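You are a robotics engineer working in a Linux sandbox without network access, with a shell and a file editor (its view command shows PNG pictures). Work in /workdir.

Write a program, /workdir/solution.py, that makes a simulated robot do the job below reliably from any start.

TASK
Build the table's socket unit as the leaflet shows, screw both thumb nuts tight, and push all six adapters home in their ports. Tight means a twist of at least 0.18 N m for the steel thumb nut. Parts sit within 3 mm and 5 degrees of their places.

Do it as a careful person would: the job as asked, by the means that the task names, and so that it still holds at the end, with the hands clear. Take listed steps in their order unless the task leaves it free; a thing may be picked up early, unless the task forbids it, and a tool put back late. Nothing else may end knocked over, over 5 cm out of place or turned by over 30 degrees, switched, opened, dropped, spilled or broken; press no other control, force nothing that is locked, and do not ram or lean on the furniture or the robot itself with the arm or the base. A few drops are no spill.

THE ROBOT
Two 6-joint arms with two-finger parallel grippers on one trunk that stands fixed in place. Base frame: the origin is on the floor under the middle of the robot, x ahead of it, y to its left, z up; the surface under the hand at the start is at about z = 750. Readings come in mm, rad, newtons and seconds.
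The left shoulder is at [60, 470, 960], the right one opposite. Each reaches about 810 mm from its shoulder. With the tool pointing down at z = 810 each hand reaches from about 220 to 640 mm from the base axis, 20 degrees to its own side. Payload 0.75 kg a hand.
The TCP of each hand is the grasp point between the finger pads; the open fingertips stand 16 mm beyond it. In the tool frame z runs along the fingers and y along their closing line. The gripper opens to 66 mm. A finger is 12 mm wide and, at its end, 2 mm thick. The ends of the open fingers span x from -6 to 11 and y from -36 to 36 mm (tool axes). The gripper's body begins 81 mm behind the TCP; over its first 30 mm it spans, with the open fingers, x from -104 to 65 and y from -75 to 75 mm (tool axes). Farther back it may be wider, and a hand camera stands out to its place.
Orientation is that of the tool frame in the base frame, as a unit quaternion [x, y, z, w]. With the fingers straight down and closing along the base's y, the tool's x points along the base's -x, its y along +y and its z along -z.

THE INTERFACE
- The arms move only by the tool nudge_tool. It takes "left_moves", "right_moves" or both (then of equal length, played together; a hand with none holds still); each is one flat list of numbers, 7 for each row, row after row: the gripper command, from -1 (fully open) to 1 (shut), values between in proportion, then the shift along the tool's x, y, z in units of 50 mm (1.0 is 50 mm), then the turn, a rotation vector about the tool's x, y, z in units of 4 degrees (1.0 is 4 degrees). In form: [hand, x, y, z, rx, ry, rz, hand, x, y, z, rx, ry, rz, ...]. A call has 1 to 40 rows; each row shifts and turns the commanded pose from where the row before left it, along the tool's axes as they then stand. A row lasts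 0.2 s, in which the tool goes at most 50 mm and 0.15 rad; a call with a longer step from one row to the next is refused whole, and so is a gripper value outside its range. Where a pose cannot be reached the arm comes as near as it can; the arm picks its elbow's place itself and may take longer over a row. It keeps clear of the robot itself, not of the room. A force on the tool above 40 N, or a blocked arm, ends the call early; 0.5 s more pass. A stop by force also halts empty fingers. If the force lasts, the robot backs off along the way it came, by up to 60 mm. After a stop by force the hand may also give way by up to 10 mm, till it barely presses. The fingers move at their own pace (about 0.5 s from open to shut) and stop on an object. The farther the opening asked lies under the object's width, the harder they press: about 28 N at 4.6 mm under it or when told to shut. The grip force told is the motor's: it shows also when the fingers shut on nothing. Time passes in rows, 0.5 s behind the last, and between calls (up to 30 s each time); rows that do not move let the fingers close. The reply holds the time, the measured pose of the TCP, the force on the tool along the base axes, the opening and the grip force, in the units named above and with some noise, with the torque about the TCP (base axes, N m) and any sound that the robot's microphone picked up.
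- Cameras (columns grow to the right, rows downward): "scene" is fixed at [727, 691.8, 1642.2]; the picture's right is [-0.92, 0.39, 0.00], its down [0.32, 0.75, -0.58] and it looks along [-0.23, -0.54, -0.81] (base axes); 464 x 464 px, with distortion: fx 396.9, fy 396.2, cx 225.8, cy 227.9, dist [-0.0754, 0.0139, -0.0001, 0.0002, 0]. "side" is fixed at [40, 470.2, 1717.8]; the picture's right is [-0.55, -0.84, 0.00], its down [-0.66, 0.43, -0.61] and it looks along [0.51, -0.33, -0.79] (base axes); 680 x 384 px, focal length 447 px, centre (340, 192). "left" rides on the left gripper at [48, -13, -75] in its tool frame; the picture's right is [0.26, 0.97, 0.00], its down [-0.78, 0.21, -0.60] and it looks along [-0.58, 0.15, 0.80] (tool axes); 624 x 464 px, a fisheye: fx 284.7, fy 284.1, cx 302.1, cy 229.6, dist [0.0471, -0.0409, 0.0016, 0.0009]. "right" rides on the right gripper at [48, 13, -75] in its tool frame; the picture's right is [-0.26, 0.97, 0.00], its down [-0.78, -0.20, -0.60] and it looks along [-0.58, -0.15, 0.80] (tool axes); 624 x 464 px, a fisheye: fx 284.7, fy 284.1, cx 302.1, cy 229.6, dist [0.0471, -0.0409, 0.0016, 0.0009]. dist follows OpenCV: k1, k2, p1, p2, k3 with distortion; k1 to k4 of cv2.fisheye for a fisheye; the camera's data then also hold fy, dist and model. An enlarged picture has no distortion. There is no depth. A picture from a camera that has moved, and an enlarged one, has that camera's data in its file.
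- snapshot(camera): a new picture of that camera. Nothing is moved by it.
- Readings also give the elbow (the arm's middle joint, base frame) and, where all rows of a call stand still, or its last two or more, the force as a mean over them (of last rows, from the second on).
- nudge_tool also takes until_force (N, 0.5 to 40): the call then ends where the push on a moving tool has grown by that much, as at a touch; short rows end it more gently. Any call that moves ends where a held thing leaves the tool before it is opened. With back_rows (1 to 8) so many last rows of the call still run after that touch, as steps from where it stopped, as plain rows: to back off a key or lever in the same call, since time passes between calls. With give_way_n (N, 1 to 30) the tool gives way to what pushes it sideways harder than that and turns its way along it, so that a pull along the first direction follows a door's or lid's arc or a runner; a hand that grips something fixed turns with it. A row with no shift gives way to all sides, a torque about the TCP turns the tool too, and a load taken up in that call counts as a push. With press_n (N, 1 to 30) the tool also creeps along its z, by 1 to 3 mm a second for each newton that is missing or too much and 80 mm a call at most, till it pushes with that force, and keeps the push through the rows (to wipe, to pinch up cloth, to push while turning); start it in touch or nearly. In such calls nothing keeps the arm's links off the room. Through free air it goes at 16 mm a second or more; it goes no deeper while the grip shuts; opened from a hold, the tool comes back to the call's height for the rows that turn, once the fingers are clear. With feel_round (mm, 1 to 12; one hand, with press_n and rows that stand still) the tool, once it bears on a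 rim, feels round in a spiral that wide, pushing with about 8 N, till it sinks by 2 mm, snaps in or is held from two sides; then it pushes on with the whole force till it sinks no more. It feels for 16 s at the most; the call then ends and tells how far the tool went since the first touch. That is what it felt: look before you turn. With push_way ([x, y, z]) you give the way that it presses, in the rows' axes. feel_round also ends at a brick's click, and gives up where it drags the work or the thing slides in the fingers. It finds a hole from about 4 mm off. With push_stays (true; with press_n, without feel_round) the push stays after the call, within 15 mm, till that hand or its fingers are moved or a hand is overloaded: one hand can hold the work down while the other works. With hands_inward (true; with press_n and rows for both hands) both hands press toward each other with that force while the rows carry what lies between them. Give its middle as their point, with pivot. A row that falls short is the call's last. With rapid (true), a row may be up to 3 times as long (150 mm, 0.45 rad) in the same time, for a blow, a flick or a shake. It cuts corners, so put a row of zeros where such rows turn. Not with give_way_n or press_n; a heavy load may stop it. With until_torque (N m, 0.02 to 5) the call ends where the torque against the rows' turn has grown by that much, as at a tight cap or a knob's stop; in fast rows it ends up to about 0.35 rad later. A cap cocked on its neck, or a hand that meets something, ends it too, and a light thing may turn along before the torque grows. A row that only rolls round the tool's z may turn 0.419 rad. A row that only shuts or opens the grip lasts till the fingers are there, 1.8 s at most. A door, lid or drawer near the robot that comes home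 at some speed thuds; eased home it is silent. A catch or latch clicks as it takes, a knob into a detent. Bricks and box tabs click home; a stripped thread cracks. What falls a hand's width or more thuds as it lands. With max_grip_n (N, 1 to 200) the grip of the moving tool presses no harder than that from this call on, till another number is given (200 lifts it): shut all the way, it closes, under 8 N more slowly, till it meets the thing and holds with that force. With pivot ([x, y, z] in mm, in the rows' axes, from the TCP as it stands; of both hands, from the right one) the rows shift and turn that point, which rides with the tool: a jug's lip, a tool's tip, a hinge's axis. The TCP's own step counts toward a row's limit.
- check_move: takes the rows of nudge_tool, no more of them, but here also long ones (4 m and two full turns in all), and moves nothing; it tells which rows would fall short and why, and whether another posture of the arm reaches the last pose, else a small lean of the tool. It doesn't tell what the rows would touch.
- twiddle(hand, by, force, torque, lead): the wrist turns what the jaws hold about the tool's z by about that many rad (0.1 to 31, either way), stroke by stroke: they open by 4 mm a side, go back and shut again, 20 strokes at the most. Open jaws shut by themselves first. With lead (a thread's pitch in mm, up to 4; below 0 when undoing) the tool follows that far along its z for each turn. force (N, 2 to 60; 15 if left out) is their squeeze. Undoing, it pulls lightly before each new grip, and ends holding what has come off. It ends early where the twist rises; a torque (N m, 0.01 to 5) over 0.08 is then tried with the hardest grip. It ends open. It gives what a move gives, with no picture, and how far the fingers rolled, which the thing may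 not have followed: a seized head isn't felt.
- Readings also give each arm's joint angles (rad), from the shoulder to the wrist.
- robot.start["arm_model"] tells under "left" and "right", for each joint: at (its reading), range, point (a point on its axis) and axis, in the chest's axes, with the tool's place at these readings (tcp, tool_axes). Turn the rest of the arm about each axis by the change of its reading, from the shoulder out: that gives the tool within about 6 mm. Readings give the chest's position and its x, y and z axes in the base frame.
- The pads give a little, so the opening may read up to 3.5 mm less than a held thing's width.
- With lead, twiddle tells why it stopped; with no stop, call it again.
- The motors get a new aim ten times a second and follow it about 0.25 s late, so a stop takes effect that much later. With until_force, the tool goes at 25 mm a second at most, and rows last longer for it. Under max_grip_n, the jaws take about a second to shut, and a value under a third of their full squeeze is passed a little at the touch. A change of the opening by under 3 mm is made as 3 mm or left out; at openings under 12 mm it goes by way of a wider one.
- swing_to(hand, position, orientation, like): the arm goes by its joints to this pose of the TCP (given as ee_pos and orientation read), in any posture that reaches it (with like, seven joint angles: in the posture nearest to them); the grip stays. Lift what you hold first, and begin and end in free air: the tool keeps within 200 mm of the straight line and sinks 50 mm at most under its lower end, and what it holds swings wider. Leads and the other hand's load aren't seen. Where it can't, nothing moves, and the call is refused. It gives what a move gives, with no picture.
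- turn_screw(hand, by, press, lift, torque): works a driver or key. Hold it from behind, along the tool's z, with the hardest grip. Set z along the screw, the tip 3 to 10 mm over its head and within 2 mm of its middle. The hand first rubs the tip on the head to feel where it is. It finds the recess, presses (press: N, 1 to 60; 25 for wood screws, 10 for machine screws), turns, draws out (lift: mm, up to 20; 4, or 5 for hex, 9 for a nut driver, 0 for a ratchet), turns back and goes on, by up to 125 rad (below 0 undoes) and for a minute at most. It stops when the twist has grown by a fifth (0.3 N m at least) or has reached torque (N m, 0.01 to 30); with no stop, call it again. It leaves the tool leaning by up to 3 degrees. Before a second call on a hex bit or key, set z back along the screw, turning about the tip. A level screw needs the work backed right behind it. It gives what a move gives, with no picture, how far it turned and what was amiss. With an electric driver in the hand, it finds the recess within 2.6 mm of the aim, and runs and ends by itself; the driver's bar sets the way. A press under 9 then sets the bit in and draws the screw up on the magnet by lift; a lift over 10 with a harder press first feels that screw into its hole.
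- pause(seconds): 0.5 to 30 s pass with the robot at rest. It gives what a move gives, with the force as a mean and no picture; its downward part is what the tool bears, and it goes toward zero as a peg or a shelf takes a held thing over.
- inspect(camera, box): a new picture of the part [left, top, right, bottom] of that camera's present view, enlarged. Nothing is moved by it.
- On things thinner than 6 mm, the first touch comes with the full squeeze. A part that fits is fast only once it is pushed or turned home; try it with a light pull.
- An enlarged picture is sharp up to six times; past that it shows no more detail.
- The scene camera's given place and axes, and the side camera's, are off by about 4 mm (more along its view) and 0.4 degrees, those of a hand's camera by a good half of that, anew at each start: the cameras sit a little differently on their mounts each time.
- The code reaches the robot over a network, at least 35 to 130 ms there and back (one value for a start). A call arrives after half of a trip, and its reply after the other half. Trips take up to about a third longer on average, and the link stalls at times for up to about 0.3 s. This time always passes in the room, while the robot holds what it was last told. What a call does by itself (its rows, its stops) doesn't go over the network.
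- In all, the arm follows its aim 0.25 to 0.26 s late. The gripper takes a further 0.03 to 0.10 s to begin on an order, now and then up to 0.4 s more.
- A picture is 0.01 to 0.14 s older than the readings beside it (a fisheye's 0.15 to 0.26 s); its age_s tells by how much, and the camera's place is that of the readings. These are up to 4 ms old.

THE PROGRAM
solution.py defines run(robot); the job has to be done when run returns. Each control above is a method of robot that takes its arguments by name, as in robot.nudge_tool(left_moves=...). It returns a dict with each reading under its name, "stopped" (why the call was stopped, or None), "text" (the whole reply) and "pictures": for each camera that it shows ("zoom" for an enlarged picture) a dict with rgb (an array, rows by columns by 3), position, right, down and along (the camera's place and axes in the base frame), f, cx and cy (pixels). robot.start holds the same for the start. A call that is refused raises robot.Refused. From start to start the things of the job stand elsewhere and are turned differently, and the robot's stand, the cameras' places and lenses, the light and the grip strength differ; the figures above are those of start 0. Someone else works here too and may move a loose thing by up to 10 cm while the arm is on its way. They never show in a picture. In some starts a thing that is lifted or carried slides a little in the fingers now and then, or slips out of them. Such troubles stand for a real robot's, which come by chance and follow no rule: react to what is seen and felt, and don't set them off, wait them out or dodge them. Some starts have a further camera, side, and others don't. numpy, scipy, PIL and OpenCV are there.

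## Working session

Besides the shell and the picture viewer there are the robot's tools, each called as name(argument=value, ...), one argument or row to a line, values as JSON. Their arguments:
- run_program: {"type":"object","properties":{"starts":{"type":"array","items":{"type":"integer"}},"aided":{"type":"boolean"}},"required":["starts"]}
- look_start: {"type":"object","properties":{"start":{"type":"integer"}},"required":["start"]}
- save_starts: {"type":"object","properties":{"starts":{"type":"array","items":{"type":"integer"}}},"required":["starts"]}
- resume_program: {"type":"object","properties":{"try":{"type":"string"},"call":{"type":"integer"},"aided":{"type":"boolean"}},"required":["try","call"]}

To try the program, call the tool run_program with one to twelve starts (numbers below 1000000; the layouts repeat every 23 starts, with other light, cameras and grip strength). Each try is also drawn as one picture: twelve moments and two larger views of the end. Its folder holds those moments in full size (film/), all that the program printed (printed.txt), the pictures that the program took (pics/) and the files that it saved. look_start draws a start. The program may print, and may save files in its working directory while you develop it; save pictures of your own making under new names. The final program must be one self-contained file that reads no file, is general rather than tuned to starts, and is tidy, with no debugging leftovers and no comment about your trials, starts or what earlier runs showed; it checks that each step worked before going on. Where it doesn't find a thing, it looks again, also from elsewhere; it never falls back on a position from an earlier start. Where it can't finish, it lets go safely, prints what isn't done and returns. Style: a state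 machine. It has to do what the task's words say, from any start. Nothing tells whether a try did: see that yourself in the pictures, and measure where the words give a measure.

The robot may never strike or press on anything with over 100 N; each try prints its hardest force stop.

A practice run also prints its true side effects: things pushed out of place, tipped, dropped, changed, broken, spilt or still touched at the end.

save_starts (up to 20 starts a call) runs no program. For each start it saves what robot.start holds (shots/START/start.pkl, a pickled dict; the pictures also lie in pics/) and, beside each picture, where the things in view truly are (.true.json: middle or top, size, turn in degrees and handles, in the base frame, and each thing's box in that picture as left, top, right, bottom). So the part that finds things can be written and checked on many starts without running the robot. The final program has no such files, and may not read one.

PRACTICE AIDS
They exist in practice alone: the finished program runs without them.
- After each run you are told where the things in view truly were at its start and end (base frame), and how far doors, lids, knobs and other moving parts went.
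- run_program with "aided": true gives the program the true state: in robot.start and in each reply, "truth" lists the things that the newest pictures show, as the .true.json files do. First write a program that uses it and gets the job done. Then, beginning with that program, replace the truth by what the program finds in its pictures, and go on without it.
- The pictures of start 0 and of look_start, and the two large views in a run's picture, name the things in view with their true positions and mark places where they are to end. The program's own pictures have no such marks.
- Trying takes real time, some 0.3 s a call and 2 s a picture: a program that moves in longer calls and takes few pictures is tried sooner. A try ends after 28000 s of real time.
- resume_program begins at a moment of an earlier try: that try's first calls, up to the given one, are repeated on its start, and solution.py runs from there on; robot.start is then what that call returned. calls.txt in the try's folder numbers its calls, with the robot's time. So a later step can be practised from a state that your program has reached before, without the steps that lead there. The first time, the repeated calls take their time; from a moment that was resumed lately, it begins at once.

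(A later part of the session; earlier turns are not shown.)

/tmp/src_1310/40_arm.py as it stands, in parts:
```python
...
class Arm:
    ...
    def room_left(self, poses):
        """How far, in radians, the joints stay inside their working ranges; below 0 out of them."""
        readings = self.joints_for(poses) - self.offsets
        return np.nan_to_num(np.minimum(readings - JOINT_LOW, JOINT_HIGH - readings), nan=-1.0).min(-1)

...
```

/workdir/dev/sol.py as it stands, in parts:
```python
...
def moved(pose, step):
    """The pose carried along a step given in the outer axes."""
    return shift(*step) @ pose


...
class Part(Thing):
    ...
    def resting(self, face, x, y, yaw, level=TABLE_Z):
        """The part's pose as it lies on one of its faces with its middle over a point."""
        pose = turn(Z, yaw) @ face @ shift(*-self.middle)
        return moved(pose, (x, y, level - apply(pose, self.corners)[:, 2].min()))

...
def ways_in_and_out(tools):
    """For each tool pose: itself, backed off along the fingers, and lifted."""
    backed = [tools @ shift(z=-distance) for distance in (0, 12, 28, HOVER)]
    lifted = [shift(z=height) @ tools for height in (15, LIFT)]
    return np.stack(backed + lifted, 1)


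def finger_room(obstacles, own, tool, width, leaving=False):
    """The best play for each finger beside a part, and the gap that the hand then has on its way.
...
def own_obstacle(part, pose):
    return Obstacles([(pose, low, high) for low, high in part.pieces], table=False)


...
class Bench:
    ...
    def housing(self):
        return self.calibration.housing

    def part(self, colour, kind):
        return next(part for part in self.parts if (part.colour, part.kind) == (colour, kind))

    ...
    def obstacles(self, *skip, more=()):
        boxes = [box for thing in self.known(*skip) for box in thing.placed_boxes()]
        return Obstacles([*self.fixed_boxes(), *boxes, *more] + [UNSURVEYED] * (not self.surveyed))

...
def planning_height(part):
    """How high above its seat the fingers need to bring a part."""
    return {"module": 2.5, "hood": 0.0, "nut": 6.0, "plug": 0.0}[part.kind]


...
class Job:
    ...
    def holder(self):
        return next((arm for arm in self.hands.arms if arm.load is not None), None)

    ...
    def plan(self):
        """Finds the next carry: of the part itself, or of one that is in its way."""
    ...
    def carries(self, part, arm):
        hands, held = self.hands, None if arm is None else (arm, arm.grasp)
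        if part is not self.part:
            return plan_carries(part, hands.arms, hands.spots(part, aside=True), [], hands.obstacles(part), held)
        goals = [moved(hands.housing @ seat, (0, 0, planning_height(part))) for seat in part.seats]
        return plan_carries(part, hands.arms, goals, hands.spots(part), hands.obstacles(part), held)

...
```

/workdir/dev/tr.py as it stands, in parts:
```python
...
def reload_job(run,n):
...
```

```bash
cd /workdir && cat src/60_plan.py src/80_hands.py
```

```text
# ---------------------------------------------------------------- planning how a part gets to its place

HOVER, LIFT = 50.0, 45.0
Step = namedtuple("Step", "part arm grasp source goal last")
Step.__doc__ = """One carry of a part: the arm and its grasp, the part's pose once the fingers have shut on it,
its pose afterwards, and whether that is the last of its chain."""


def ways_in_and_out(tools):
    """For each tool pose: itself, backed off along the fingers, and lifted."""
    backed = [tools @ shift(z=-distance) for distance in (0, 12, 28, HOVER)]
    lifted = [shift(z=height) @ tools for height in (15, LIFT)]
    return np.stack(backed + lifted, 1)


def finger_room(obstacles, own, tool, width, leaving=False):
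    """The best play for each finger beside a part, and the gap that the hand then has on its way.

    A hand that is only leaving the part needs less play."""
    bonus = 3.0 * leaving
    poses = ways_in_and_out(tool[None])[0]
    lifted = obstacles.gaps(poses[4:], hand_balls(width), 12).min()
    best = (-np.inf, 0.0)
    for play in (11.0, 7.0, 4.0, 1.5):
        if min(play + bonus, lifted) > best[0]:
            balls = hand_balls(min(width + 2 * play, FULL_OPENING))
            near = min(play, own.gaps(poses[:3], balls, 12).min()) + bonus
            best = max(best, (min(obstacles.gaps(poses[:4], balls, 12).min(), near, lifted), play))
    return best[1], best[0]


def own_obstacle(part, pose):
    return Obstacles([(pose, low, high) for low, high in part.pieces], table=False)


class Stance:
    """What each grasp costs an arm on a part in one pose. Gaps are worked out when they are asked for."""

    def __init__(self, arm, grasps, pose, obstacles, own, seated=False, extra=0.0):
        self.arm, self.grasps, self.pose, self.obstacles, self.own, self.seated = arm, grasps, pose, obstacles, own, seated
        self.tools = pose @ np.array([grasp.pose for grasp in grasps])
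        slope = np.degrees(np.arccos(np.clip(-self.tools[:, 2, 2], -1, 1)))
        room = np.full(len(grasps), -1.0)
        room[slope < 66] = arm.room_left(ways_in_and_out(self.tools[slope < 66])).min(1)
        self.costs = np.where(room > 0, extra + 1.5 * np.exp(-np.abs(room) / 0.1) + (slope / 60) ** 4, np.inf)
        self.checked = ~np.isfinite(self.costs)

    def check(self, index):
        """Adds the cost of a tight gap; tells whether that had been done before."""
        if self.checked[index]:
            return True
        _, gap = finger_room(self.obstacles, self.own, self.tools[index], self.grasps[index].width, self.seated)
        gap += 1.5 * self.seated
        self.costs[index] += 6 * np.exp(-gap / 1.5) if gap > 0.6 else np.inf
        self.checked[index] = True
        return False


def still_possible(arm, grasp, pose, obstacles, own, seated=False):
    """Whether a planned grasp can be kept on a part in this pose; it may use up the plan's margins."""
    tool = pose @ grasp.pose
    return (arm.room_left(ways_in_and_out(tool[None])).min() > -0.012
            and finger_room(obstacles, own, tool, grasp.width, seated)[1] > -0.5 - 2.0 * seated)


def distrust(part, grasp):
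    """The cost of being like grasps that have failed on this part."""
    return sum(3 * np.exp(-(angle_between(grasp.pose[:3, 2], failed.pose[:3, 2]) / rad(15)) ** 2)
               for failed in part.failed_grasps
               if failed.width == grasp.width and norm(grasp.pose[:3, 3] - failed.pose[:3, 3]) < 15)


def twisted_poses(part):
    """Poses into which shutting fingers can turn a part, each with its cost."""
    if part.kind == "nut":
        return [(part.pose @ turn(Z, rad(angle)), 0.0) for angle in (0, 5, 10)]
    if part.kind == "hood":
        rims = [shift(0, side * (HOOD_Y - HOOD_RIM / 2), HOOD_TOP - 3) for side in (-1, 1)]
        return [(part.pose, 0.0)] + [
            (part.pose @ rim @ turn(X, -np.sign(rim[1, 3]) * rad(angle)) @ inverse(rim), (angle / 20) ** 2)
            for rim in rims for angle in (10, 18, 25)]
    return [(part.turned(part.pose, Z, rad(angle)), (angle / 11) ** 2) for angle in (0, -7, 7, -14, 14, -21, 21)]


def plan_carries(part, arms, goals, spots, obstacles, held=None, most=3):
    """The cheapest chain of carries from where the part lies to one of the goals, by way of the spots.

    If the part is in a hand already, held is that arm with its grasp."""
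    grasps = part.grasps + ([held[1]] if held else [])
    own = np.array([grasp.cost for grasp in grasps])

    def place(pose, true_pose, **options):
        return [Stance(arm, grasps, pose, obstacles, own_obstacle(part, true_pose), **options) for arm in arms]

    def table(places):
        return np.array([[stance.costs for stance in stances] for stances in places], np.float32).reshape(len(places), -1)

    if held:
        starts = [place(np.eye(4), np.eye(4))]
        for stance in starts[0]:
            stance.costs[:], stance.checked[:] = np.inf, True
        starts[0][arms.index(held[0])].costs[-1] = 0
    else:
        doubts = np.array([distrust(part, grasp) for grasp in grasps])
        pads, starts = np.array([apply(grasp.pose, (0, 0, PAD)) for grasp in grasps]), []
        for pose, cost in twisted_poses(part):
            about_pads = np.linalg.norm(apply(pose, pads) - apply(part.pose, pads), axis=1) < 4.2
            starts.append(place(pose, part.pose, extra=np.where(about_pads, cost + doubts, np.inf)))
    ends = [place(goal, goal, seated=True) for goal in goals]
    stops, best = [], (np.inf, None)
    for count in range(1, most + 1):
        if best[0] < 4.0 * count + 2.0 or (count > 1 and not spots):
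            break
        if count == 2:
            stops = [place(spot, spot) for spot in spots]
        layers = [starts] + [stops] * (count - 1) + [ends]
        while True:
            total, trail = np.zeros(len(starts)), []
            for k in range(count):
                picked = total[:, None] + table(layers[k])
                weights = np.tile(own, len(arms)) * (1.0 if k == count - 1 else 0.3) + 4.0
                sums = picked.min(0) + weights + table(layers[k + 1])
                total = sums.min(1)
                trail.append((sums.argmin(1), picked.argmin(0)))
            if not total.min() < best[0]:
                break
            index, steps, sure = int(total.argmin()), [], True
            for k in reversed(range(count)):
                choice = trail[k][0][index]
                side, number = divmod(int(choice), len(grasps))
                target = layers[k + 1][index][side]
                index = trail[k][1][choice]
                source = layers[k][index][side]
                sure &= source.check(number) & target.check(number)
                steps.insert(0, Step(part, arms[side], grasps[number], source.pose, target.pose, k == count - 1))
            if sure:
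                best = (total.min(), steps)
                break
    return best[1]
# ---------------------------------------------------------------- taking parts, laying them down, fitting them in

EMPTY, PAD_GIVE, POOR_HOLD = 3.0, 1.2, 9.0
HAND_TURNS = [hand_pointing(rad(yaw), rad(tilt)) @ turn(X, rad(lean)) for yaw in range(0, 360, 15)
              for tilt in range(-60, 61, 10) for lean in range(-45, 46, 15) if np.cos(rad(tilt)) * np.cos(rad(lean)) > 0.49]


def entry_height(part):
    """How high above its seat a part is when it first can bear on a rim."""
    if part.kind == "plug":
        return PLUGS[part.colour].tip
    return {"module": RIM - BAY_FLOOR, "hood": STUD_TOP - ROOF_TOP + HOOD_ROOF, "nut": STUD_TOP - ROOF_TOP}[part.kind]


def planning_height(part):
    """How high above its seat the fingers need to bring a part."""
    return {"module": 2.5, "hood": 0.0, "nut": 6.0, "plug": 0.0}[part.kind]


def held_crosswise(part, grasp, opening):
    """Whether the opening tells that the fingers hold a plug by its other pair of sides."""
    if part.kind != "plug" or grasp.width not in PLUGS[part.colour][:2]:
        return False
    other = sum(PLUGS[part.colour][:2]) - grasp.width
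    return abs(opening + PAD_GIVE - other) < min(abs(opening + PAD_GIVE - grasp.width) - 0.6, 1.0)


class Hands(Lookout):
    """What the hands can do with a part."""

    def take(self, step):
        part, arm, grasp, rig = step.part, step.arm, step.grasp, self.rig
        twist = inverse(part.pose) @ step.source
        play, _ = finger_room(self.obstacles(part), own_obstacle(part, part.pose), step.source @ grasp.pose, grasp.width)
        opening = min(grasp.width + 2 * play, FULL_OPENING)
        arm.set_grip(opening)
        self.travel(arm, step.source @ grasp.pose @ shift(z=-HOVER))
        if not self.look_again(arm, part):
            part.lose(part.centre)
            raise Trouble(f"the {part.name} isn't where it was")
        if not still_possible(arm, grasp, part.pose @ twist, self.obstacles(part), own_obstacle(part, part.pose)):
            raise Trouble(f"the {part.name} needs another grasp")
        part.failed_grasps.append(grasp)
        if not self.reach_round(arm, part.pose @ twist @ grasp.pose, (opening - grasp.width) / 2):
            raise Trouble(f"the fingers didn't get round the {part.name}")
        rig.set_opening(arm, 0)
        if not -4.0 < arm.opening - grasp.width < 6.0 + 25 * norm(rotvec(twist)):
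            rig.set_opening(arm, min(opening, arm.opening + 8) if part.kind == "hood" else opening)
            raise Trouble(f"the fingers missed the {part.name}")
        guesses = [inverse(arm.tool) @ pose for pose in (part.pose @ twist, part.pose)]
        for hold in guesses:
            hold[1, 3] -= apply(hold @ grasp.pose, (0, 0, PAD))[1]
        arm.load, arm.grasp, part.in_housing, part.fast = part, grasp, None, False
        arm.load_in_view = arm.first_in_view = inverse(arm.mount) @ guesses[0]
        shut = arm.tool
        for height, speed in ((16, 8), (LIFT, 20)):
            rig.glide(arm, moved(shut, (0, 0, height)), speed, free=False)
            self.check_hold(arm)
        if held_crosswise(part, grasp, arm.opening):
            arm.grasp = Grasp(inverse(QUARTER_TURN) @ grasp.pose, arm.opening + PAD_GIVE, grasp.cost)
            guesses = [hold @ QUARTER_TURN for hold in guesses]
            arm.load_in_view = arm.first_in_view = inverse(arm.mount) @ guesses[0]
        self.look_at_load(arm, others=[inverse(arm.mount) @ hold for hold in guesses[1:] if norm(rotvec(twist)) > 0.01])
        part.failed_grasps.pop()

    def reach_round(self, arm, tool, play):
        """Brings the open fingers round a part, lining them up first if they have little play. Tells if they got there."""
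        self.rig.glide(arm, tool @ shift(z=-22), 30)
        for distance in (20, 18.5):
            if abs((inverse(tool) @ arm.tool)[1, 3]) > 0.3 * play:
                self.rig.glide(arm, tool @ shift(z=-distance), 3)
        for distance, speed in ((7, 10), (0, 6)):
            self.rig.glide(arm, tool @ shift(z=-distance), speed)
        return (inverse(tool) @ arm.tool)[2, 3] > -6

    def check_hold(self, arm):
        """Makes sure that the fingers still hold their part, if only by a thinner piece of it."""
        if arm.opening < EMPTY:
            part = arm.load
            part.lose(apply(arm.tool @ self.hold(arm), part.middle))
            arm.load, part.dropped = None, True
            raise Trouble(f"the {part.name} has left the fingers")
        if arm.opening < arm.grasp.width - 5:
            arm.grasp = Grasp(arm.grasp.pose, arm.opening + PAD_GIVE, arm.grasp.cost + POOR_HOLD)

    def look_at_load(self, arm, others=()):
        """Finds out how the part lies in the fingers."""
        self.check_hold(arm)
        part = arm.load
        for size in (1.25, 1.9):
            corners = part.middle + size * (part.corners - part.middle)
            picture = self.rig.picture(arm, apply(arm.tool @ self.hold(arm), corners))
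            if self.fit_load(picture, others).support > 0.6:
                break

    def held_grasp(self, arm):
        """The grasp as it has turned out; it is the poorer, the more the part has slid."""
        pose, planned = inverse(self.hold(arm)), arm.grasp
        slid = norm(apply(pose, (0, 0, PAD)) - apply(planned.pose, (0, 0, PAD)))
        askew = angle_between(pose[:3, 1], planned.pose[:3, 1])
        return Grasp(pose, planned.width, planned.cost + (slid / 2.5) ** 2 + (askew / rad(1.5)) ** 2)

    def let_go(self, arm, pose):
        """Opens the fingers and backs the hand away from a part that stays in this pose."""
        part, rig = arm.load, self.rig
        tool = pose @ inverse(self.hold(arm))
        play, _ = finger_room(self.obstacles(part), Obstacles([], table=False), tool, arm.grasp.width, True)
        rig.sync(arm)
        rig.set_opening(arm, arm.opening + 1 + 2 * (max(play, 6.0) if part.kind == "hood" else play))
        arm.load, part.pose = None, pose
        self.back_off(arm)

    def back_off(self, arm):
        self.rig.glide(arm, moved(arm.tool @ shift(z=-20), (0, 0, 2)), 10, free=False)
        self.rig.glide(arm, moved(arm.tool @ shift(z=20 - HOVER), (0, 0, 5)), 20, rest=1, free=False)

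    def withdraw(self, arm):
        """Lifts a hand that is low among the things: an empty one along its fingers, a laden one straight up."""
        if arm.load is not None:
            self.check_hold(arm)
            height = apply(arm.tool @ self.hold(arm), arm.load.corners)[:, 2].min() - TABLE_Z
            if height < 70:
                self.rig.glide(arm, moved(arm.tool, (0, 0, max(70 - height, 15))), 10, rest=1, free=False)
            self.look_at_load(arm)
        elif self.obstacles().gaps(arm.tool, hand_balls(arm.opening))[0] < 15:
            self.back_off(arm)
        if self.surveyed:
            self.housing_may_have_slid(0.7, 2.0)

    def put_away(self, arm):
        """Leaves the held part on a free spot of the table, as nearly on a face as the hand can, to be found anew."""
        part, hold = arm.load, self.hold(arm)
        points = {tuple(np.round(apply(spot, part.middle)[:2])) for spot in self.spots(part)}
        poses = np.array([part.resting(turned @ frame(hold[:3, :3]), x, y, 0.0, TABLE_Z + drop)
                          for turned in HAND_TURNS for x, y in points for drop in (0, 6)])
        tools, drops = poses @ inverse(hold), np.tile((0, 0.3), len(poses) // 2)
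        upright = np.clip(poses[:, 2, 2], -1, 1)
        askew = np.abs(np.arcsin(upright)) if part.kind == "plug" else np.arccos(upright)
        room = arm.room_left(ways_in_and_out(tools)).min(1)
        costs = np.where(room > 0, 2 * askew + np.abs(tools[:, 2, 1]) + 0.5 * np.exp(-np.abs(room) / 0.1) + drops, np.inf)
        index = first_clear(shift(z=3) @ tools, costs, self.obstacles(), self.balls(arm), 2.0)
        if index is None:
            raise Trouble(f"there is nowhere to put the {part.name}", 4)
        self.lay_down(arm, poses[index])
        part.lose(part.centre)

    def lay_down(self, arm, spot):
        self.travel(arm, self.tool_over(arm, spot, LIFT))
        self.look_at_load(arm)
        tool = self.tool_over(arm, spot, 0)
        self.rig.glide(arm, moved(tool, (0, 0, 10)), 15, free=False)
        self.check_hold(arm)
        self.rig.press(arm, moved(tool, (0, 0, -3)), 4, apply(spot, arm.load.middle), 6)
        self.let_go(arm, moved(spot, (arm.tool[:3, 3] - tool[:3, 3]) * (1, 1, 0)))

    def tool_over(self, arm, seat, height):
        return moved(seat, (0, 0, height)) @ inverse(self.hold(arm))

    def offset(self, arm, seat):
        """Where the held part is against its seat: how far beside it, and how high above it."""
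        x, y, z = (inverse(seat) @ arm.tool @ self.hold(arm))[:3, 3]
        return np.hypot(x, y), z

    def sight_seat(self, arm, own_seat):
        """Where a seat lies as the camera sees it from here."""
        self.look_at_load(arm)
        housing = self.fit_housing(self.rig.picture(arm, apply(self.housing, HOUSING_CORNERS)))
        return (self.housing if housing is None else housing) @ own_seat

    def push(self, arm, seat, height, newtons):
        """Pushes the held part down toward a height over its seat; returns the height that it has got to."""
        self.rig.press(arm, self.tool_over(arm, seat, height), newtons, seat[:3, 3])
        self.check_hold(arm)
        return self.offset(arm, seat)[1]

    def sink(self, arm, seat, newtons):
        """Pushes the held part down for as long as it gives way; returns the height that it has got to."""
        height = self.offset(arm, seat)[1]
        for _ in range(8):
            before, height = height, self.push(arm, seat, max(height - 3, 0), newtons)
            if before - height < 0.8 or before < 3 or self.rig.snapped():
                break
        return height

    def feel(self, arm, seat):
        self.rig.feel(arm, 3 if arm.load.kind == "module" else 9, 3)
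        self.check_hold(arm)
        arm.first_in_view = arm.load_in_view
        return self.offset(arm, seat)

    def aim_for(self, arm, seat):
        """A module that is held by one end is aimed toward that end: on a rim at the other, it would swing in the fingers."""
        lever = apply(seat @ inverse(self.hold(arm)), (0, 0, PAD)) - seat[:3, 3]
        return moved(seat, np.clip(0.08 * lever, -1, 1) * (1, 1, 0)) if arm.load.kind == "module" else seat

    def start_in(self, arm, own_seat):
        """Gets the held part past the rim of its place. Returns the seat's pose in the room."""
        part, rig = arm.load, self.rig
        entry, seat = entry_height(part), self.housing @ own_seat
        self.travel(arm, self.tool_over(arm, seat, LIFT + 3))
        self.look_at_load(arm)
        for attempt in range(4):
            if attempt:
                rig.glide(arm, moved(arm.tool, (0, 0, max(entry + 8 - self.offset(arm, seat)[1], 5))), 8, free=False)
                self.housing_may_have_slid(0.3, 1.0)
            self.check_hold(arm)
            rig.glide(arm, self.tool_over(arm, seat, entry + 20), 15)
            rig.glide(arm, self.tool_over(arm, seat, entry + 13), 6, rest=1)
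            seat = self.sight_seat(arm, own_seat)
            goal = moved(seat, (0, 0, planning_height(part)))
            if not still_possible(arm, self.held_grasp(arm), goal, self.obstacles(), own_obstacle(part, goal), True):
                raise Trouble(f"the {part.name} has shifted in the fingers")
            aim = self.aim_for(arm, seat)
            for height in (9, 6, 3):
                rig.glide(arm, self.tool_over(arm, aim, entry + height), 4)
            rig.glide(arm, self.tool_over(arm, aim, entry - 1), 3, free=False)
            for newtons in (3, 6, 9) if part.kind == "plug" else (3,):
                if self.push(arm, aim, entry - 2, newtons) < entry - 4 and self.offset(arm, seat)[0] < 4:
                    return seat
            if self.offset(arm, seat)[0] < 2.2 + 0.5 * attempt:
                beside, height = self.feel(arm, seat)
                if height < entry - 4 and beside < 4.5:
                    return seat
        raise Trouble(f"the {part.name} doesn't go in")

    def insert(self, arm, own_seat):
        """Fits the held part into a seat and lets go of it. Tells whether it snapped in.

        Each try makes the hold count as a poorer one, so that a part that won't go in is taken anew."""
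        part, rig = arm.load, self.rig
        rig.sounds.clear()
        arm.grasp = arm.grasp._replace(cost=arm.grasp.cost + POOR_HOLD / 2)
        seat = self.start_in(arm, own_seat)
        if part.kind == "plug":
            for newtons in (10, 15, 20, 25, 30):
                if rig.snapped():
                    self.push(arm, seat, self.offset(arm, seat)[1] - 1, newtons)
                    break
                if self.sink(arm, seat, newtons) < -5:
                    break
        else:
            for _ in range(4):
                if self.sink(arm, seat, 4) < planning_height(part) + 3.5 or self.feel(arm, seat)[0] > 4.5:
                    break
        snapped = part.kind == "plug" and rig.snapped()
        self.housing_may_have_slid(0.3, 1.0)
        seat = self.sight_seat(arm, own_seat)
        beside, height = self.offset(arm, seat)
        lean = angle_between((arm.tool @ self.hold(arm))[:3, 2], Z)
        deep_enough = entry_height(part) - 3.5 if part.kind == "plug" else planning_height(part) + 4.5
        if not snapped and (beside > 4.5 or height > deep_enough or lean > rad(9)):
            raise Trouble(f"the {part.name} doesn't go all the way in")
        part.in_housing = own_seat @ shift(z=max(height, 0) if part.kind in ("nut", "plug") and not snapped else 0)
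        self.let_go(arm, self.housing @ part.in_housing)
        return snapped

    def is_in_place(self, arm, part):
        """Looks whether a part stands in its seat. A loose nut or plug may be part of the way in: notes how far."""
        self.housing_may_have_slid(0.2, 0.7)
        housing = self.fit_housing(self.rig.picture(arm, apply(self.housing, HOUSING_CORNERS)))
        own_seat = shift(z=part.seats[0][2, 3] - part.in_housing[2, 3]) @ part.in_housing
        seat = (self.housing if housing is None else housing) @ own_seat
        most = entry_height(part) if part.kind in ("nut", "plug") and not part.fast else 6.0 * (part.kind == "nut")
        corners = part.middle + (1 + 6 / part.radius) * (part.corners - part.middle)
        height = self.height_in_seat(self.rig.picture(arm, apply(seat, np.r_[corners, corners + most * Z])), part, seat, most)
        if height is None:
            return False
        part.in_housing = own_seat @ shift(z=max(height, 0))
        part.pose = self.housing @ part.in_housing
        return True

    def height_in_seat(self, picture, part, seat, most):
        """How high, up to most, a part stands in a seat; None if it fits better elsewhere, or not at all."""
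        solids, middle = self.solids(part), apply(seat, part.middle)
        doubt = spread(shift(*middle), 0.4 if part.kind == "hood" else 1.5, (1.0, 1.0, 1.5))
        fits = [fit_shape(picture, part.seated_shape, moved(seat, height * Z), doubt, solids)
                for height in np.arange(0, most + 1, 3)]
        best = max(fits, key=lambda fit: fit.support - 0.004 * (fit.pose[2, 3] - seat[2, 3]))
        if part.kind in ("module", "plug"):
            free = self.fit_part(picture, part, [best.pose], 6, 4.0)
            best = free if free.support > best.support + 0.08 else best
        miss = apply(best.pose, part.middle) - middle
        too_dark = part.tone == "white" and picture.colours(picture.pixels(body_points(part, best.pose))[None]).mean() < 0.45
        astray = norm(miss[:2]) > 4.5 or not -5 < miss[2] < most + 5 or best.pose[2, 2] < np.cos(rad(8))
        return None if best.support < 0.52 or too_dark or astray else min(miss[2], most)

    def find_in_seat(self, part):
        """Looks whether a missing part that was last seen by its seat has dropped into it."""
        seat, last_seen = self.housing @ part.seats[0], part.last_seen
        if part.pose is None and last_seen is not None and norm((last_seen - seat[:3, 3])[:2]) < 40:
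            part.pose, part.in_housing = seat, part.seats[0]
            if not self.is_in_place(self.go_near(part), part):
                part.lose(last_seen)

    def press_home(self, plug):
        """Pushes on the top of a plug that stands in its port, with shut fingers. Tells whether it snapped in."""
        rig, top = self.rig, PLUGS[plug.colour].height
        tools = np.array([shift(z=top) @ hand_pointing(rad(yaw), rad(tilt)) @ shift(z=-16)
                          for yaw in range(0, 360, 15) for tilt in range(0, 41, 5)])
        home = self.housing @ shift(*plug.in_housing[:2, 3], plug.seats[0][2, 3])
        arm, tool = self.best_tool(home @ tools, hand_balls(0), self.obstacles(plug))
        arm.set_grip(0)
        self.travel(arm, moved(tool, (0, 0, LIFT)))
        housing = self.fit_housing(rig.picture(arm, apply(self.housing, HOUSING_CORNERS)))
        if housing is not None:
            tool = housing @ inverse(self.housing) @ tool
        height = plug.pose[2, 3] - home[2, 3]
        for rise, speed in ((15, 20), (8, 6), (4, 4)):
            rig.glide(arm, moved(tool, (0, 0, height + rise)), speed)
        rig.sounds.clear()
        for newtons in (3, 8, 14, 20, 25, 30, 33):
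            last = rig.snapped()
            stopped = rig.press(arm, moved(tool, (0, 0, max(height - 2, 0))), newtons, apply(tool, (0, 0, 16)))
            height = arm.tool[2, 3] - tool[2, 3]
            if stopped or last or height < -4:
                break
        rig.sync(arm)
        rig.glide(arm, moved(arm.tool, (0, 0, LIFT)), 15, rest=1, free=False)
        self.housing_may_have_slid(0.3, 1.0)
        return arm, rig.snapped()

    def best_tool(self, tools, balls, obstacles):
        """The arm and the one of the tool poses that is most upright, well within reach and clear."""
        rooms = np.array([arm.room_left(ways_in_and_out(tools)).min(1) for arm in self.arms])
        costs = np.where(rooms > 0, 10 * (1 + tools[:, 2, 2]) + np.exp(-np.abs(rooms) / 0.1), np.inf)
        index = first_clear(tools, costs.min(0), obstacles, balls, 2.0)
        if index is None:
            raise Trouble("no hand can get there")
        return self.arms[costs[:, index].argmin()], tools[index]
```

```bash
cd /workdir/dev && cat p2.py; ls ../runs/038_start127/ck | tail -50 | tr '\n' ' '; grep -n "PLUGS\b" ../src/20_shapes.py | head; sed -n '/^Plug/,/^$/p' ../src/20_shapes.py; python3 sq.py 3 0.8 038_start127:182,183,184,193
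```

```text
"why no plan: p2.py run ck colour kind"
from tr import *
from p1 import desc
job=reload_job(sys.argv[1],int(sys.argv[2])); b=job.hands; p=b.part(sys.argv[3],sys.argv[4])
print('H',fp(b.housing)); print(p.name,fp(p.pose))
for q in b.lying(): print('  ',q.name,q.pose[:3,3].round(),q.in_housing is not None,end=';')
ob=b.obstacles(p)
def show(tag,pose,seated=False,true=None):
    for a in b.arms:
        s=Stance(a,p.grasps,pose,ob,own_obstacle(p,pose if true is None else true),seated); n=np.isfinite(s.costs).sum(); ok=np.nonzero(np.isfinite(s.costs))[0]
        gaps=[finger_room(ob,s.own,s.tools[i],p.grasps[i].width,seated)[1] for i in ok]
        print(tag,a.name,n,[(p.grasps[i].width,round(np.degrees(np.arccos(-s.tools[i,2,2]))),round(g,1)) for i,g in zip(ok,gaps)][:12])
print()
for pose,c in twisted_poses(p): show('pick %.1f'%c,pose,true=p.pose)
for s in p.seats: show('seat',moved(b.housing@s,(0,0,planning_height(p))),True)
0123.pkl 0132.pkl 0154.pkl 0163.pkl 0185.pkl 0194.pkl 0217.pkl 0226.pkl 0248.pkl 0257.pkl 0279.pkl 0288.pkl 0320.pkl 0337.pkl 0346.pkl 0369.pkl 0379.pkl 0401.pkl 0578.pkl 0588.pkl 0609.pkl 0712.pkl 0730.pkl 0740.pkl 0765.pkl 0783.pkl 0793.pkl 0816.pkl 0826.pkl 0834.pkl 0849.pkl 0854.pkl 0859.pkl 0864.pkl 0869.pkl 0874.pkl 0884.pkl 0889.pkl 0894.pkl 0899.pkl 0904.pkl 0909.pkl 0919.pkl 0924.pkl 0929.pkl 0934.pkl 0939.pkl 0944.pkl 0954.pkl 0956.pkl 181:PLUGS = {"white": Plug(36, 22, 42, 19), "red": Plug(36, 22, 42, 19), "blue": Plug(18, 9, 40, 9),
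187:    shape, (width, depth, height, tip) = Shape(1.3), PLUGS[colour]
Plug = namedtuple("Plug", "width depth height tip")
PLUGS = {"white": Plug(36, 22, 42, 19), "red": Plug(36, 22, 42, 19), "blue": Plug(18, 9, 40, 9),
         "green": Plug(21, 11, 50, 9), "yellow": Plug(19, 17, 40, 13), "orange": Plug(16, 12, 36, 14)}
CHARGERS = ("white", "red")
```

View /workdir/v/m.png

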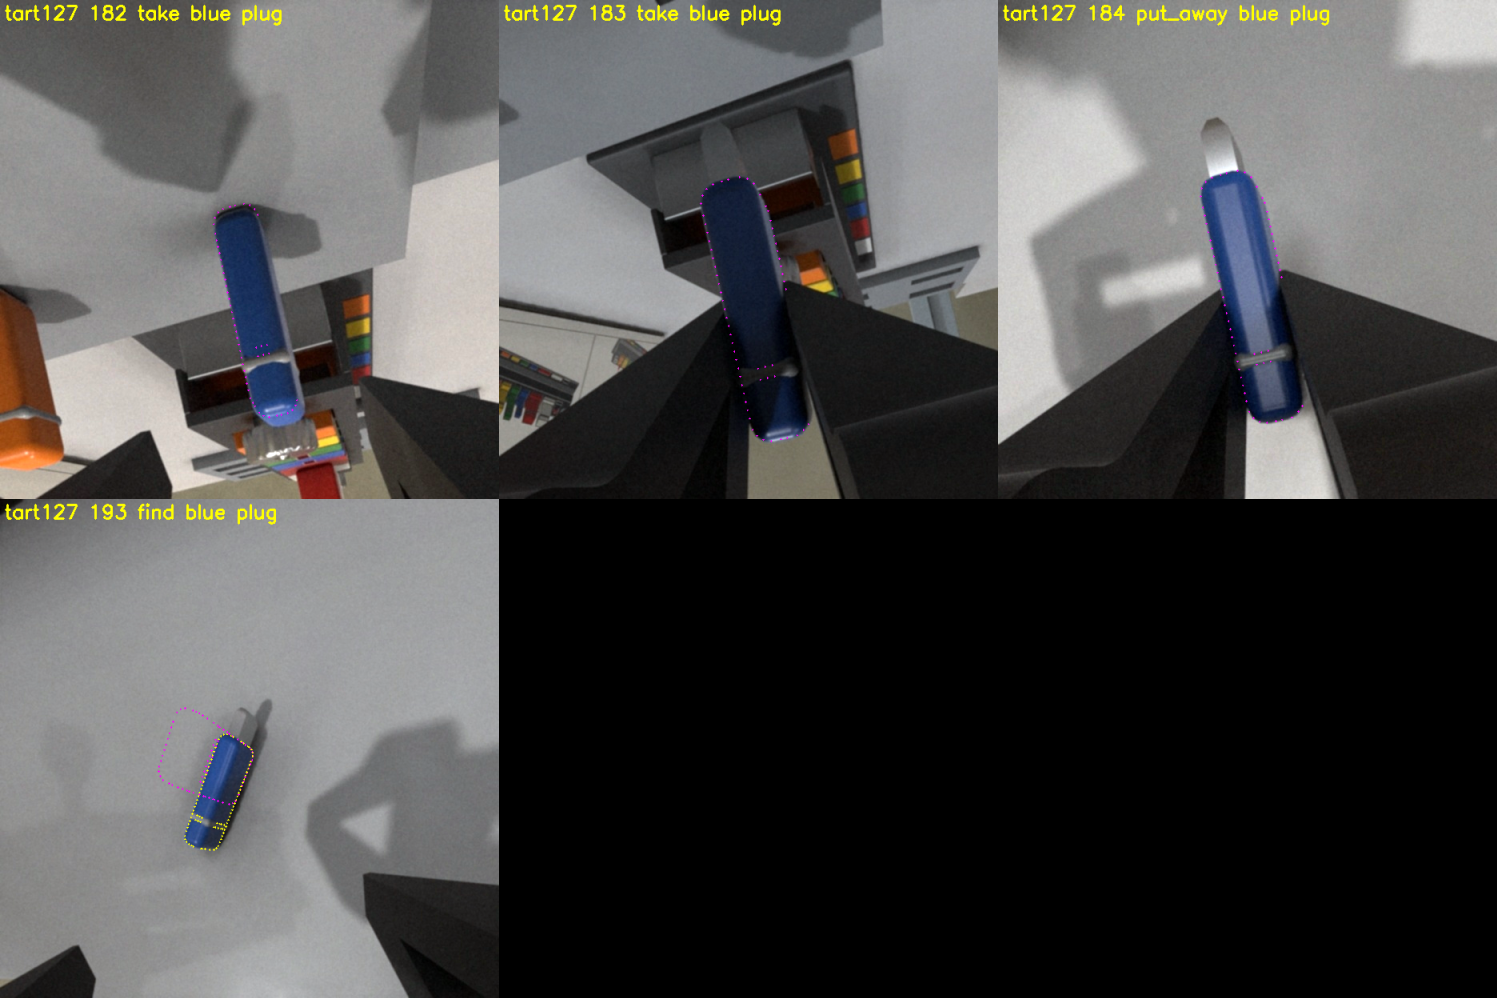

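```bash
cd /workdir && cat src/50_room.py; sed -n 1,40p src/20_shapes.py
```

```text
# ---------------------------------------------------------------- keeping clear of things

def grid(low, high, step):
    axes = [np.linspace(a, b, int(np.ceil(abs(b - a) / step)) + 1) for a, b in zip(low, high)]
    return np.array(list(itertools.product(*axes)))


def balls_filling(low, high, radius):
    """Rows (x, y, z, radius) of balls that line a box from inside."""
    low, high = np.add(low, 0.8 * radius), np.subtract(high, 0.8 * radius)
    points = grid(low, np.maximum(low, high), 1.3 * radius)
    points = points[(np.isclose(points, low) | np.isclose(points, np.maximum(low, high))).any(1)]
    return np.c_[points, np.full(len(points), radius)]


def finger_balls():
    """One finger, its y counted outward from half the opening."""
    levels = [16, -39, -50, -60, -81]
    outline = np.array([(-5.5, 6.5, 0, 2.5), (-20, 19, 3, 20), (-24, 28, 5.5, 23), (-25, 29, 6, 23), (-19, 19, 7, 23)])
    balls = []
    for z in (15, 12, 9, 6, 2, -2, -7, -12, -18, -25, -33, -42, -52, -63, -74):
        x0, x1, y0, y1 = (np.interp(-z, -np.array(levels), column) for column in outline.T)
        radius = (y1 - y0) / 2
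        for x in np.linspace(x0 + radius, x1 - radius, int(np.ceil((x1 - x0) / max(1.5 * radius, 3.5)))):
            balls.append((x, (y0 + y1) / 2, z, radius))
    return np.array(balls)


FINGER_BALLS = finger_balls()
BODY_BALLS = np.concatenate([
    balls_filling((-28, -75, -105), (28, 75, -81), 10), balls_filling((43, -26, -98), (66, 26, -69), 8),
    balls_filling((-116, -32, -138), (-62, 32, -83), 12), balls_filling((-70, -30, -150), (50, 30, -95), 20),
    balls_filling((-45, -50, -235), (45, 50, -105), 28)])


def hand_balls(opening):
    finger = FINGER_BALLS + (0, opening / 2, 0, 0)
    return np.concatenate([finger, finger * (1, -1, 1, 1), BODY_BALLS])


def box_balls(pose, low, high, radius=3.0):
    balls = balls_filling(low, high, min(radius, 0.5 * np.subtract(high, low).min()))
    return np.c_[apply(pose, balls[:, :3]), balls[:, 3]]


class Obstacles:
    """Boxes, each given as (pose, low corner, high corner), and the table top."""

    def __init__(self, boxes, table=True):
        self.table = table
        self.halves = [np.subtract(high, low) / 2 for _, low, high in boxes]
        self.inward = [inverse(pose @ shift(*np.add(low, high) / 2)) for pose, low, high in boxes]

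    def gaps(self, poses, balls, enough=30.0):
        """For each pose, the least gap between the balls that ride with it and any obstacle, up to enough."""
        poses = np.reshape(poses, (-1, 4, 4))
        points = balls[:, :3] @ poses[:, :3, :3].transpose(0, 2, 1) + poses[:, None, :3, 3]
        radii = np.broadcast_to(balls[:, 3], points.shape[:2])
        lowest = points[..., 2] - radii
        gaps = np.minimum(lowest.min(1) - TABLE_Z, enough) if self.table else np.full(len(poses), enough)
        owner = np.broadcast_to(np.arange(len(poses))[:, None], radii.shape).ravel()
        points, radii, lowest = points.reshape(-1, 3), radii.ravel(), lowest.ravel()
        for inward, half in zip(self.inward, self.halves):
            top = inverse(inward)[2, 3] + np.abs(inward[:3, 2]) @ half
            near = np.nonzero(lowest < top + enough)[0]
            beyond = np.abs(apply(inward, points[near])) - half
            close = beyond.max(1) < enough + radii[near]
            beyond, near = beyond[close], near[close]
            distance = np.linalg.norm(np.maximum(beyond, 0), axis=1) + np.minimum(beyond.max(1), 0)
            np.minimum.at(gaps, owner[near], distance - radii[near])
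        return gaps


def route(arm, start, goal, obstacles, balls, margin=14.0):
    """Joint angles to pass through from start to goal, keeping the balls clear of the obstacles; or None."""
    end_gaps = obstacles.gaps([arm.pose_at(start), arm.pose_at(goal)], balls)

    def clear(a, b):
        count = int(np.abs(b - a) @ (30, 30, 25, 10, 12, 8)) + 3
        poses = np.array([arm.pose_at(a + (b - a) * part) for part in np.linspace(0, 1, count)])
        need = np.full(count, margin)
        for end, gap in zip((start, goal), end_gaps):
            away = np.linalg.norm(poses[:, :3, 3] - arm.pose_at(end)[:3, 3], axis=1)
            need = np.minimum(need, gap - 1 + 0.1 * away)
        return (obstacles.gaps(poses, balls) >= need).all()

    def raised(joints, amount):
        return np.maximum(joints - amount * np.array([0, 1.0, -0.35, 0, -0.5, 0]), JOINT_LOW)

    def drawn_in(joints):
        return np.r_[joints[0], 0.0, 1.55, 0.0, 1.45, joints[5]]

    ways = [[]]
    for amount in (0.1, 0.2, 0.35):
        ways += [[raised((start + goal) / 2, amount)], [raised(start, amount), raised(goal, amount)]]
    for amount in (0.1, 0.25):
        ways.append([raised(start, amount), drawn_in(start), drawn_in(goal), raised(goal, amount)])
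    for way in ways:
        stops = [start, *way, goal]
        if all(clear(a, b) for a, b in zip(stops, stops[1:])):
            return stops
    return None


VIEW_TURNS = np.array([hand_pointing(rad(yaw), rad(tilt)) @ turn(X, rad(lean))
                       for yaw in range(0, 360, 15) for tilt in range(-55, 46, 10) for lean in (-20, 0, 20)])


def viewpoints(arm, target, distance, upward=0.15):
    """Tool poses within reach from which the camera has the target a little above its middle."""
    cameras = VIEW_TURNS @ arm.mount
    ways = unit(cameras[:, :3, 2] - upward * cameras[:, :3, 1])
    cameras[:, :3, 3] = target - distance * ways
    poses = cameras @ inverse(arm.mount)
    keep = arm.room_left(poses) > 0.05
    return poses[keep], ways[keep]


def effort(start, joints):
    """About how many seconds it takes to go from the joint angles start to others."""
    return np.linalg.norm((joints - start) * (2.6, 2.4, 1.9, 1.4, 1.4, 1.4), axis=-1)


def first_clear(poses, costs, obstacles, balls, margin):
    """The number of the cheapest pose that keeps the margin, or None."""
    order = np.argsort(costs)
    order = order[np.isfinite(costs[order])]
    for first in range(0, len(order), 12):
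        batch = order[first:first + 12]
        good = batch[obstacles.gaps(poses[batch], balls, margin + 1) >= margin]
        if len(good):
            return good[0]
    return None
# ---------------------------------------------------------------- shapes of the things

HUES = {"red": 358, "orange": 24, "yellow": 48, "green": 128, "blue": 218}
TINTS = ["any", "dark", "light", *HUES]
WAYS = np.array([(np.cos(angle), np.sin(angle)) for angle in np.arange(16) * np.pi / 8])


class Shape:
    """A thing as the cameras see it: points along its edges, and the solids that hide them."""

    def __init__(self, spacing):
        self.spacing = spacing
        self.solids = []
        self.boxes = []
        self._rows, self._corners = [], []

    def _add(self, point, along, face_a, face_b, radius, flat, tint):
        self._rows.append(np.r_[point, unit(along), face_a, face_b, radius, flat, TINTS.index(tint)])

    def edge(self, a, b, face_a, face_b, tint="any", radius=0.0, flat=False, trim=0.0):
        """An edge between two faces. A flat one is the border of a mark: face_b points out of it."""
        a, b = np.array(a, float), np.array(b, float)
        a, b = a + trim * unit(b - a), b - trim * unit(b - a)
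        count = max(2, round(norm(b - a) / self.spacing))
        for k in range(count):
            self._add(a + (b - a) * (k + 0.5) / count, b - a, face_a, face_b, radius, flat, tint)

    def mark(self, x, y, half_x, half_y, z, tint="any", trim=0.3):
        """A rectangle on a face that looks up."""
        for side in (-1, 1):
            self.edge((x - half_x, y + side * half_y, z), (x + half_x, y + side * half_y, z),
                      Z, side * Y, tint, flat=True, trim=trim)
            self.edge((x + side * half_x, y - half_y, z), (x + side * half_x, y + half_y, z),
                      Z, side * X, tint, flat=True, trim=trim)

    def ring(self, x, y, z, radius, tint="any", count=12, face=Z, flat=True):
        for angle in np.arange(count) * 2 * np.pi / count:
            out = np.array([np.cos(angle), np.sin(angle), 0])
            self._add(np.array([x, y, z]) + radius * out, np.cross(Z, out), face, out, 0, flat, tint)
```

```bash
cd /workdir/dev && cat > p7.py <<'EOF'
"held part: why no plan. p7.py run ck"
from tr import *
job=reload_job(sys.argv[1],int(sys.argv[2])); b=job.hands; arm=job.holder(); p=arm.load
g=arm.grasp; print(arm.name,p.name,g.width,g.cost, 'planned',job.step.grasp.cost)
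ob=b.obstacles(p)
for s in p.seats:
    goal=moved(b.housing@s,(0,0,planning_height(p)))
    for tag,gr in (('held',g),('planned',job.step.grasp)):
        tool=goal@gr.pose
        print(tag,'slope %.0f'%np.degrees(np.arccos(-tool[2,2])),'room',arm.room_left(ways_in_and_out(tool[None])).round(3),'gap',finger_room(ob,own_obstacle(p,goal),tool,gr.width,True))
EOF
python3 p7.py 038_start127 826; python3 p2.py 038_start127 854 blue plug 2>&1 | cut -c1-400; sed -n 1,150p ../src/40_arm.py
```

```text
right blue plug 9 4.107818374900864 planned 1.3000114481954477
held slope 56 room [[-1. -1. -1. -1. -1. -1.]] gap (11.0, np.float64(-17.244518728067533))
planned slope 55 room [[-1. -1. -1. -1. -1. -1.]] gap (11.0, np.float64(-12.682683323496917))
held slope 56 room [[-0.01  0.05  0.12  0.2   0.02  0.06]] gap (11.0, np.float64(9.157864358388451))
planned slope 55 room [[0.03 0.08 0.15 0.22 0.05 0.1 ]] gap (11.0, np.float64(12.0))
H [513.  100.7 750.1] r[  0.02   0.   -89.78]
Traceback (most recent call last):
  File "/workdir/dev/p2.py", line 5, in <module>
    print('H',fp(b.housing)); print(p.name,fp(p.pose))
                                           ~~^^^^^^^^
  File "/workdir/dev/hz.py", line 6, in fp
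    def fp(T): return f"{T[:3,3].round(1)} r{np.degrees(rotvec(T)).round(2)}"
                         ~^^^^^^
TypeError: 'NoneType' object is not subscriptable
# ---------------------------------------------------------------- the arms

TABLE_Z = 750.0
UPPER_ARM, UPPER_BEND, FOREARM, HAND = np.hypot(60, 300), np.arctan2(60, 300), 300.0, 199.7
JOINT_LOW = np.array([-1.7, -1.2, 0.50, -2.2, 0.18, -2.9])
JOINT_HIGH = np.array([2.2, 1.205, 2.60, 2.2, 2.10, 2.9])
SAG = np.array([0, -41e-6, -25e-6, 0, 0, 0])
FRICTION = np.array([1.0, 12.0, 4.5, 2.5, 3.5, 4.5]) / 1000
STIFFNESS = np.array([80.0, 260.0, 260.0, 70.0, 100.0, 30.0]) * 1000
FULL_OPENING = 66.0


def hand_pointing(yaw, tilt=0.0):
    """The tool with its -x toward yaw, and its fingers tilted that way from straight down."""
    return turn(Z, yaw) @ turn(Y, -tilt) @ frame(np.diag([-1.0, 1.0, -1.0]))


class Arm:
    """One arm: its geometry, its readings, the errors learnt so far, and what it was last told."""

    def __init__(self, name, start):
        self.name = name
        self.side = 1 if name == "left" else -1
        self.shoulder = np.array([60.0, 470.0 * self.side, 960.0])
        self.signs = np.array([-self.side, 1, 1, -self.side, 1, -self.side])
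        self.offsets, self.mount_error = np.zeros(6), np.zeros(6)
        self.slack = np.array([-FRICTION, FRICTION])
        self.read(start)
        self.camera = Picture(start["pictures"][name])
        self.told_mount = inverse(self.told) @ self.camera.told_pose
        self.aim, self.aim_joints, self.ways = self.told, self.readings, np.ones(6, int)
        self.aim_known = False
        self.grip = -1.0
        self.load = self.grasp = self.load_in_view = self.first_in_view = None

    def read(self, reply):
        name = self.name
        self.told = frame(Rotation.from_quat(reply[name + "_orientation"]).as_matrix(), reply[name + "_ee_pos"])
        coarse = np.delete(np.array(reply[name + "_joint angles"], float), 2)
        self.readings = coarse + np.clip(np.nan_to_num(self.joints_for(self.told) - coarse), -0.001, 0.001)
        self.opening, self.squeeze = reply[name + "_width"], reply[name + "_grasp_force"]
        self.force = np.array(reply.get(name + "_mean force", reply[name + "_wrist_force"]))
        self.torque = np.array(reply[name + "_wrist_torque"])

    def chain(self, joints):
        """The tool's pose, a point on each joint's axis, and the axes."""
        angles = joints * self.signs
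        waist = rot(Z * angles[0])
        upper = waist @ rot(Y * angles[1])
        fore = upper @ rot(Y * angles[2])
        rolled = fore @ rot(Z * angles[3])
        hand = rolled @ rot(Y * angles[4])
        elbow = self.shoulder + upper @ (60, 0, 300)
        wrist = elbow + FOREARM * fore[:, 2]
        tool = frame(hand @ rot(Z * angles[5]), wrist + HAND * hand[:, 2])
        axes = np.array([Z, waist[:, 1], waist[:, 1], fore[:, 2], rolled[:, 1], hand[:, 2]]) * self.signs[:, None]
        return tool, np.array([self.shoulder, self.shoulder, elbow, wrist, wrist, wrist]), axes

    def pose_at(self, joints):
        return self.chain(joints)[0]

    def twists(self, joints):
        """How the hand moves with each joint, as columns in the room's axes."""
        _, points, axes = self.chain(joints)
        return np.r_[axes.T, np.cross(points, axes).T]

    def joints_for(self, poses):
        """The joint angles for one tool pose or a stack of them; not a number out of reach."""
        wrist = poses[..., :3, 3] - HAND * poses[..., :3, 2] - self.shoulder
        waist, out = np.arctan2(wrist[..., 1], wrist[..., 0]), np.hypot(wrist[..., 0], wrist[..., 1])
        cosine = ((wrist ** 2).sum(-1) - UPPER_ARM ** 2 - FOREARM ** 2) / (2 * UPPER_ARM * FOREARM)
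        bend = np.arccos(np.where(np.abs(cosine) <= 1, cosine, np.nan))
        upper = np.arctan2(out, wrist[..., 2]) - np.arctan2(FOREARM * np.sin(bend), UPPER_ARM + FOREARM * cosine)
        c, s, cw, sw = np.cos(upper + bend), np.sin(upper + bend), np.cos(waist), np.sin(waist)
        fore = np.array([[c * cw, c * sw, -s], [-sw, cw, 0 * s], [s * cw, s * sw, c]])
        m = np.einsum("ij...,...jk->ik...", fore, poses[..., :3, :3])
        angles = [waist, upper - UPPER_BEND, bend + UPPER_BEND, np.arctan2(m[1, 2], m[0, 2]),
                  np.arccos(np.clip(m[2, 2], -1, 1)), np.arctan2(m[2, 1], -m[2, 0])]
        return np.stack(angles, -1) * self.signs

    def room_left(self, poses):
        """How far, in radians, the joints stay inside their working ranges; below 0 out of them."""
        readings = self.joints_for(poses) - self.offsets
        return np.nan_to_num(np.minimum(readings - JOINT_LOW, JOINT_HIGH - readings), nan=-1.0).min(-1)

    def correction(self, readings):
        """Takes poses as the robot tells them to where they truly are."""
        return self.pose_at(readings + self.offsets) @ inverse(self.pose_at(readings))

    @property
    def joints(self):
        return self.readings + self.offsets

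    @property
    def tool(self):
        return self.correction(self.readings) @ self.told

    @property
    def mount(self):
        return self.told_mount @ small_move(self.mount_error)

    def sag(self, joints):
        tool, points, axes = self.chain(joints)
        return SAG * (np.cross(apply(tool, (0, 0, -100)) - points, -Z) * axes).sum(1)

    def lead(self, joints, ways):
        """How far the motors' aim has to lie from the angles at which the joints are to come to rest."""
        return self.sag(joints) + self.slack[ways, np.arange(6)] - self.offsets

    def bend(self, joints, force, point):
        """How much farther the aim has to lie for the hand to push with a force at a point of the room."""
        return self.twists(joints).T @ np.r_[np.cross(point, force), force] / STIFFNESS

    def learn_slack(self, which):
        miss = np.clip(self.aim_joints - self.joints - self.lead(self.joints, self.ways), -0.02, 0.02) * which
        self.slack += 0.25 * miss
        self.slack[self.ways, np.arange(6)] += 0.3 * miss

        """Sets the opening for the rows to come; an opening of 0 grips."""
        self.grip = float(np.clip(1 - 2 * opening / FULL_OPENING, -1, 1))


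class Calibration:
    """Learns the joints' offsets, the cameras' seats and the housing's place from sightings of the housing."""

    ARM_DOUBT = np.r_[rad([1.2, 1.2, 1.2, 2.5, 2.5, 2.5]), rad([0.3] * 3), 1.5, 1.5, 3.0]
    HOUSING_DOUBT = np.r_[rad([0.02, 0.02, 6.0]), 40.0, 40.0, 0.2]
    UNEXPLAINED = 0.12, 0.4

    def __init__(self, arms):
        self.arms = arms
        self.covariance = np.diag(np.r_[self.ARM_DOUBT, self.ARM_DOUBT, self.HOUSING_DOUBT] ** 2)
        self.count = 0
        self.restart(None)

    def restart(self, housing, degrees=0.0, mm=0.0):
        """Goes on from what has been learnt so far, with a housing that may have slid about this pose."""
        self.housing = self.first_housing = housing
        self.covariance[24:, 24:] += np.diag([0, 0, rad(degrees), mm, mm, 0]) ** 2
        self.weights = np.linalg.inv(self.covariance)
        self.first_errors = self._errors()
        self.sightings = []

    def _errors(self):
        return np.concatenate([np.r_[arm.offsets, arm.mount_error] for arm in self.arms])

    def _camera(self, arm, readings, told_camera):
        """A hand camera's pose, and how it depends on the unknowns."""
        pose = arm.correction(readings) @ told_camera @ small_move(arm.mount_error)
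```

```bash
cd /workdir/dev && cat > p8.py <<'EOF'
"fallen small plugs: is there a plan? p8.py run [colours]"
from tr import *
import glob,time
run=sys.argv[1]; cks=sorted(int(f[-8:-4]) for f in glob.glob(f'../runs/{run}/ck/*.pkl'))
for n in cks:
    job=reload_job(run,n)
    if job.part is not None and job.part.name=='red plug' and job.part.done: break
b=job.hands; print(run,n,fp(b.housing))
for colour in ('blue','green','yellow','orange'):
    p=b.part(colour,'plug'); job.part=p
    if len(sys.argv)<3 or colour in sys.argv[2:]:
      for fname,face in (('front',ON_FRONT),('left',ON_LEFT)):
        out=[]; t=time.time()
        for (x,y),yaw in (((290,-225),160),((400,60),40),((410,-120),290),((620,40),100),((330,90),220)):
            p.pose=p.resting(face,x,y,rad(yaw)); st=job.carries(p,None)
            out.append('-' if st is None else ' '.join(f"{s.arm.name[0]}{s.grasp.width:.0f}" for s in st))
        print(colour,fname,out,'%.0fs'%(time.time()-t))
    p.in_housing=p.seats[0]; p.pose=b.housing@p.in_housing
EOF
(python3 p8.py 038_start127 & python3 p8.py 038_start118; wait)
```

```text
038_start118 777 [514.9  -1.6 750. ] r[  0.01   0.01 -89.78]
blue front ['r18', 'r18', 'r18', '-', 'l18'] 13s
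blue left ['-', '-', 'r9', '-', 'r9'] 14s
green front ['r21', 'r21', 'r21', '-', 'l21'] 22s
green left ['r11', '-', 'r11', '-', 'r11'] 12s
yellow front ['r19', 'r19', 'r19', '-', 'l19 r19'] 28s
yellow left ['-', '-', 'r17', '-', 'r17'] 15s
orange front ['r16', 'r16', 'r16', '-', 'l16 r16'] 37s
orange left ['-', '-', '-', '-', '-'] 11s
038_start127 816 [513.  100.7 750.1] r[  0.02   0.   -89.78]
blue front ['r18 l18', 'l18 l18', '-', '-', 'l18'] 84s
blue left ['-', '-', '-', '-', 'r9'] 11s
green front ['r21', 'r21', '-', '-', 'l21'] 50s
green left ['r11', '-', '-', '-', 'r11'] 9s
yellow front ['r19', 'r19', '-', '-', 'l19'] 26s
yellow left ['-', '-', '-', '-', 'r17'] 11s
orange front ['r16', 'r16', '-', '-', 'l16'] 27s
orange left ['-', '-', '-', '-', '-'] 13s
```

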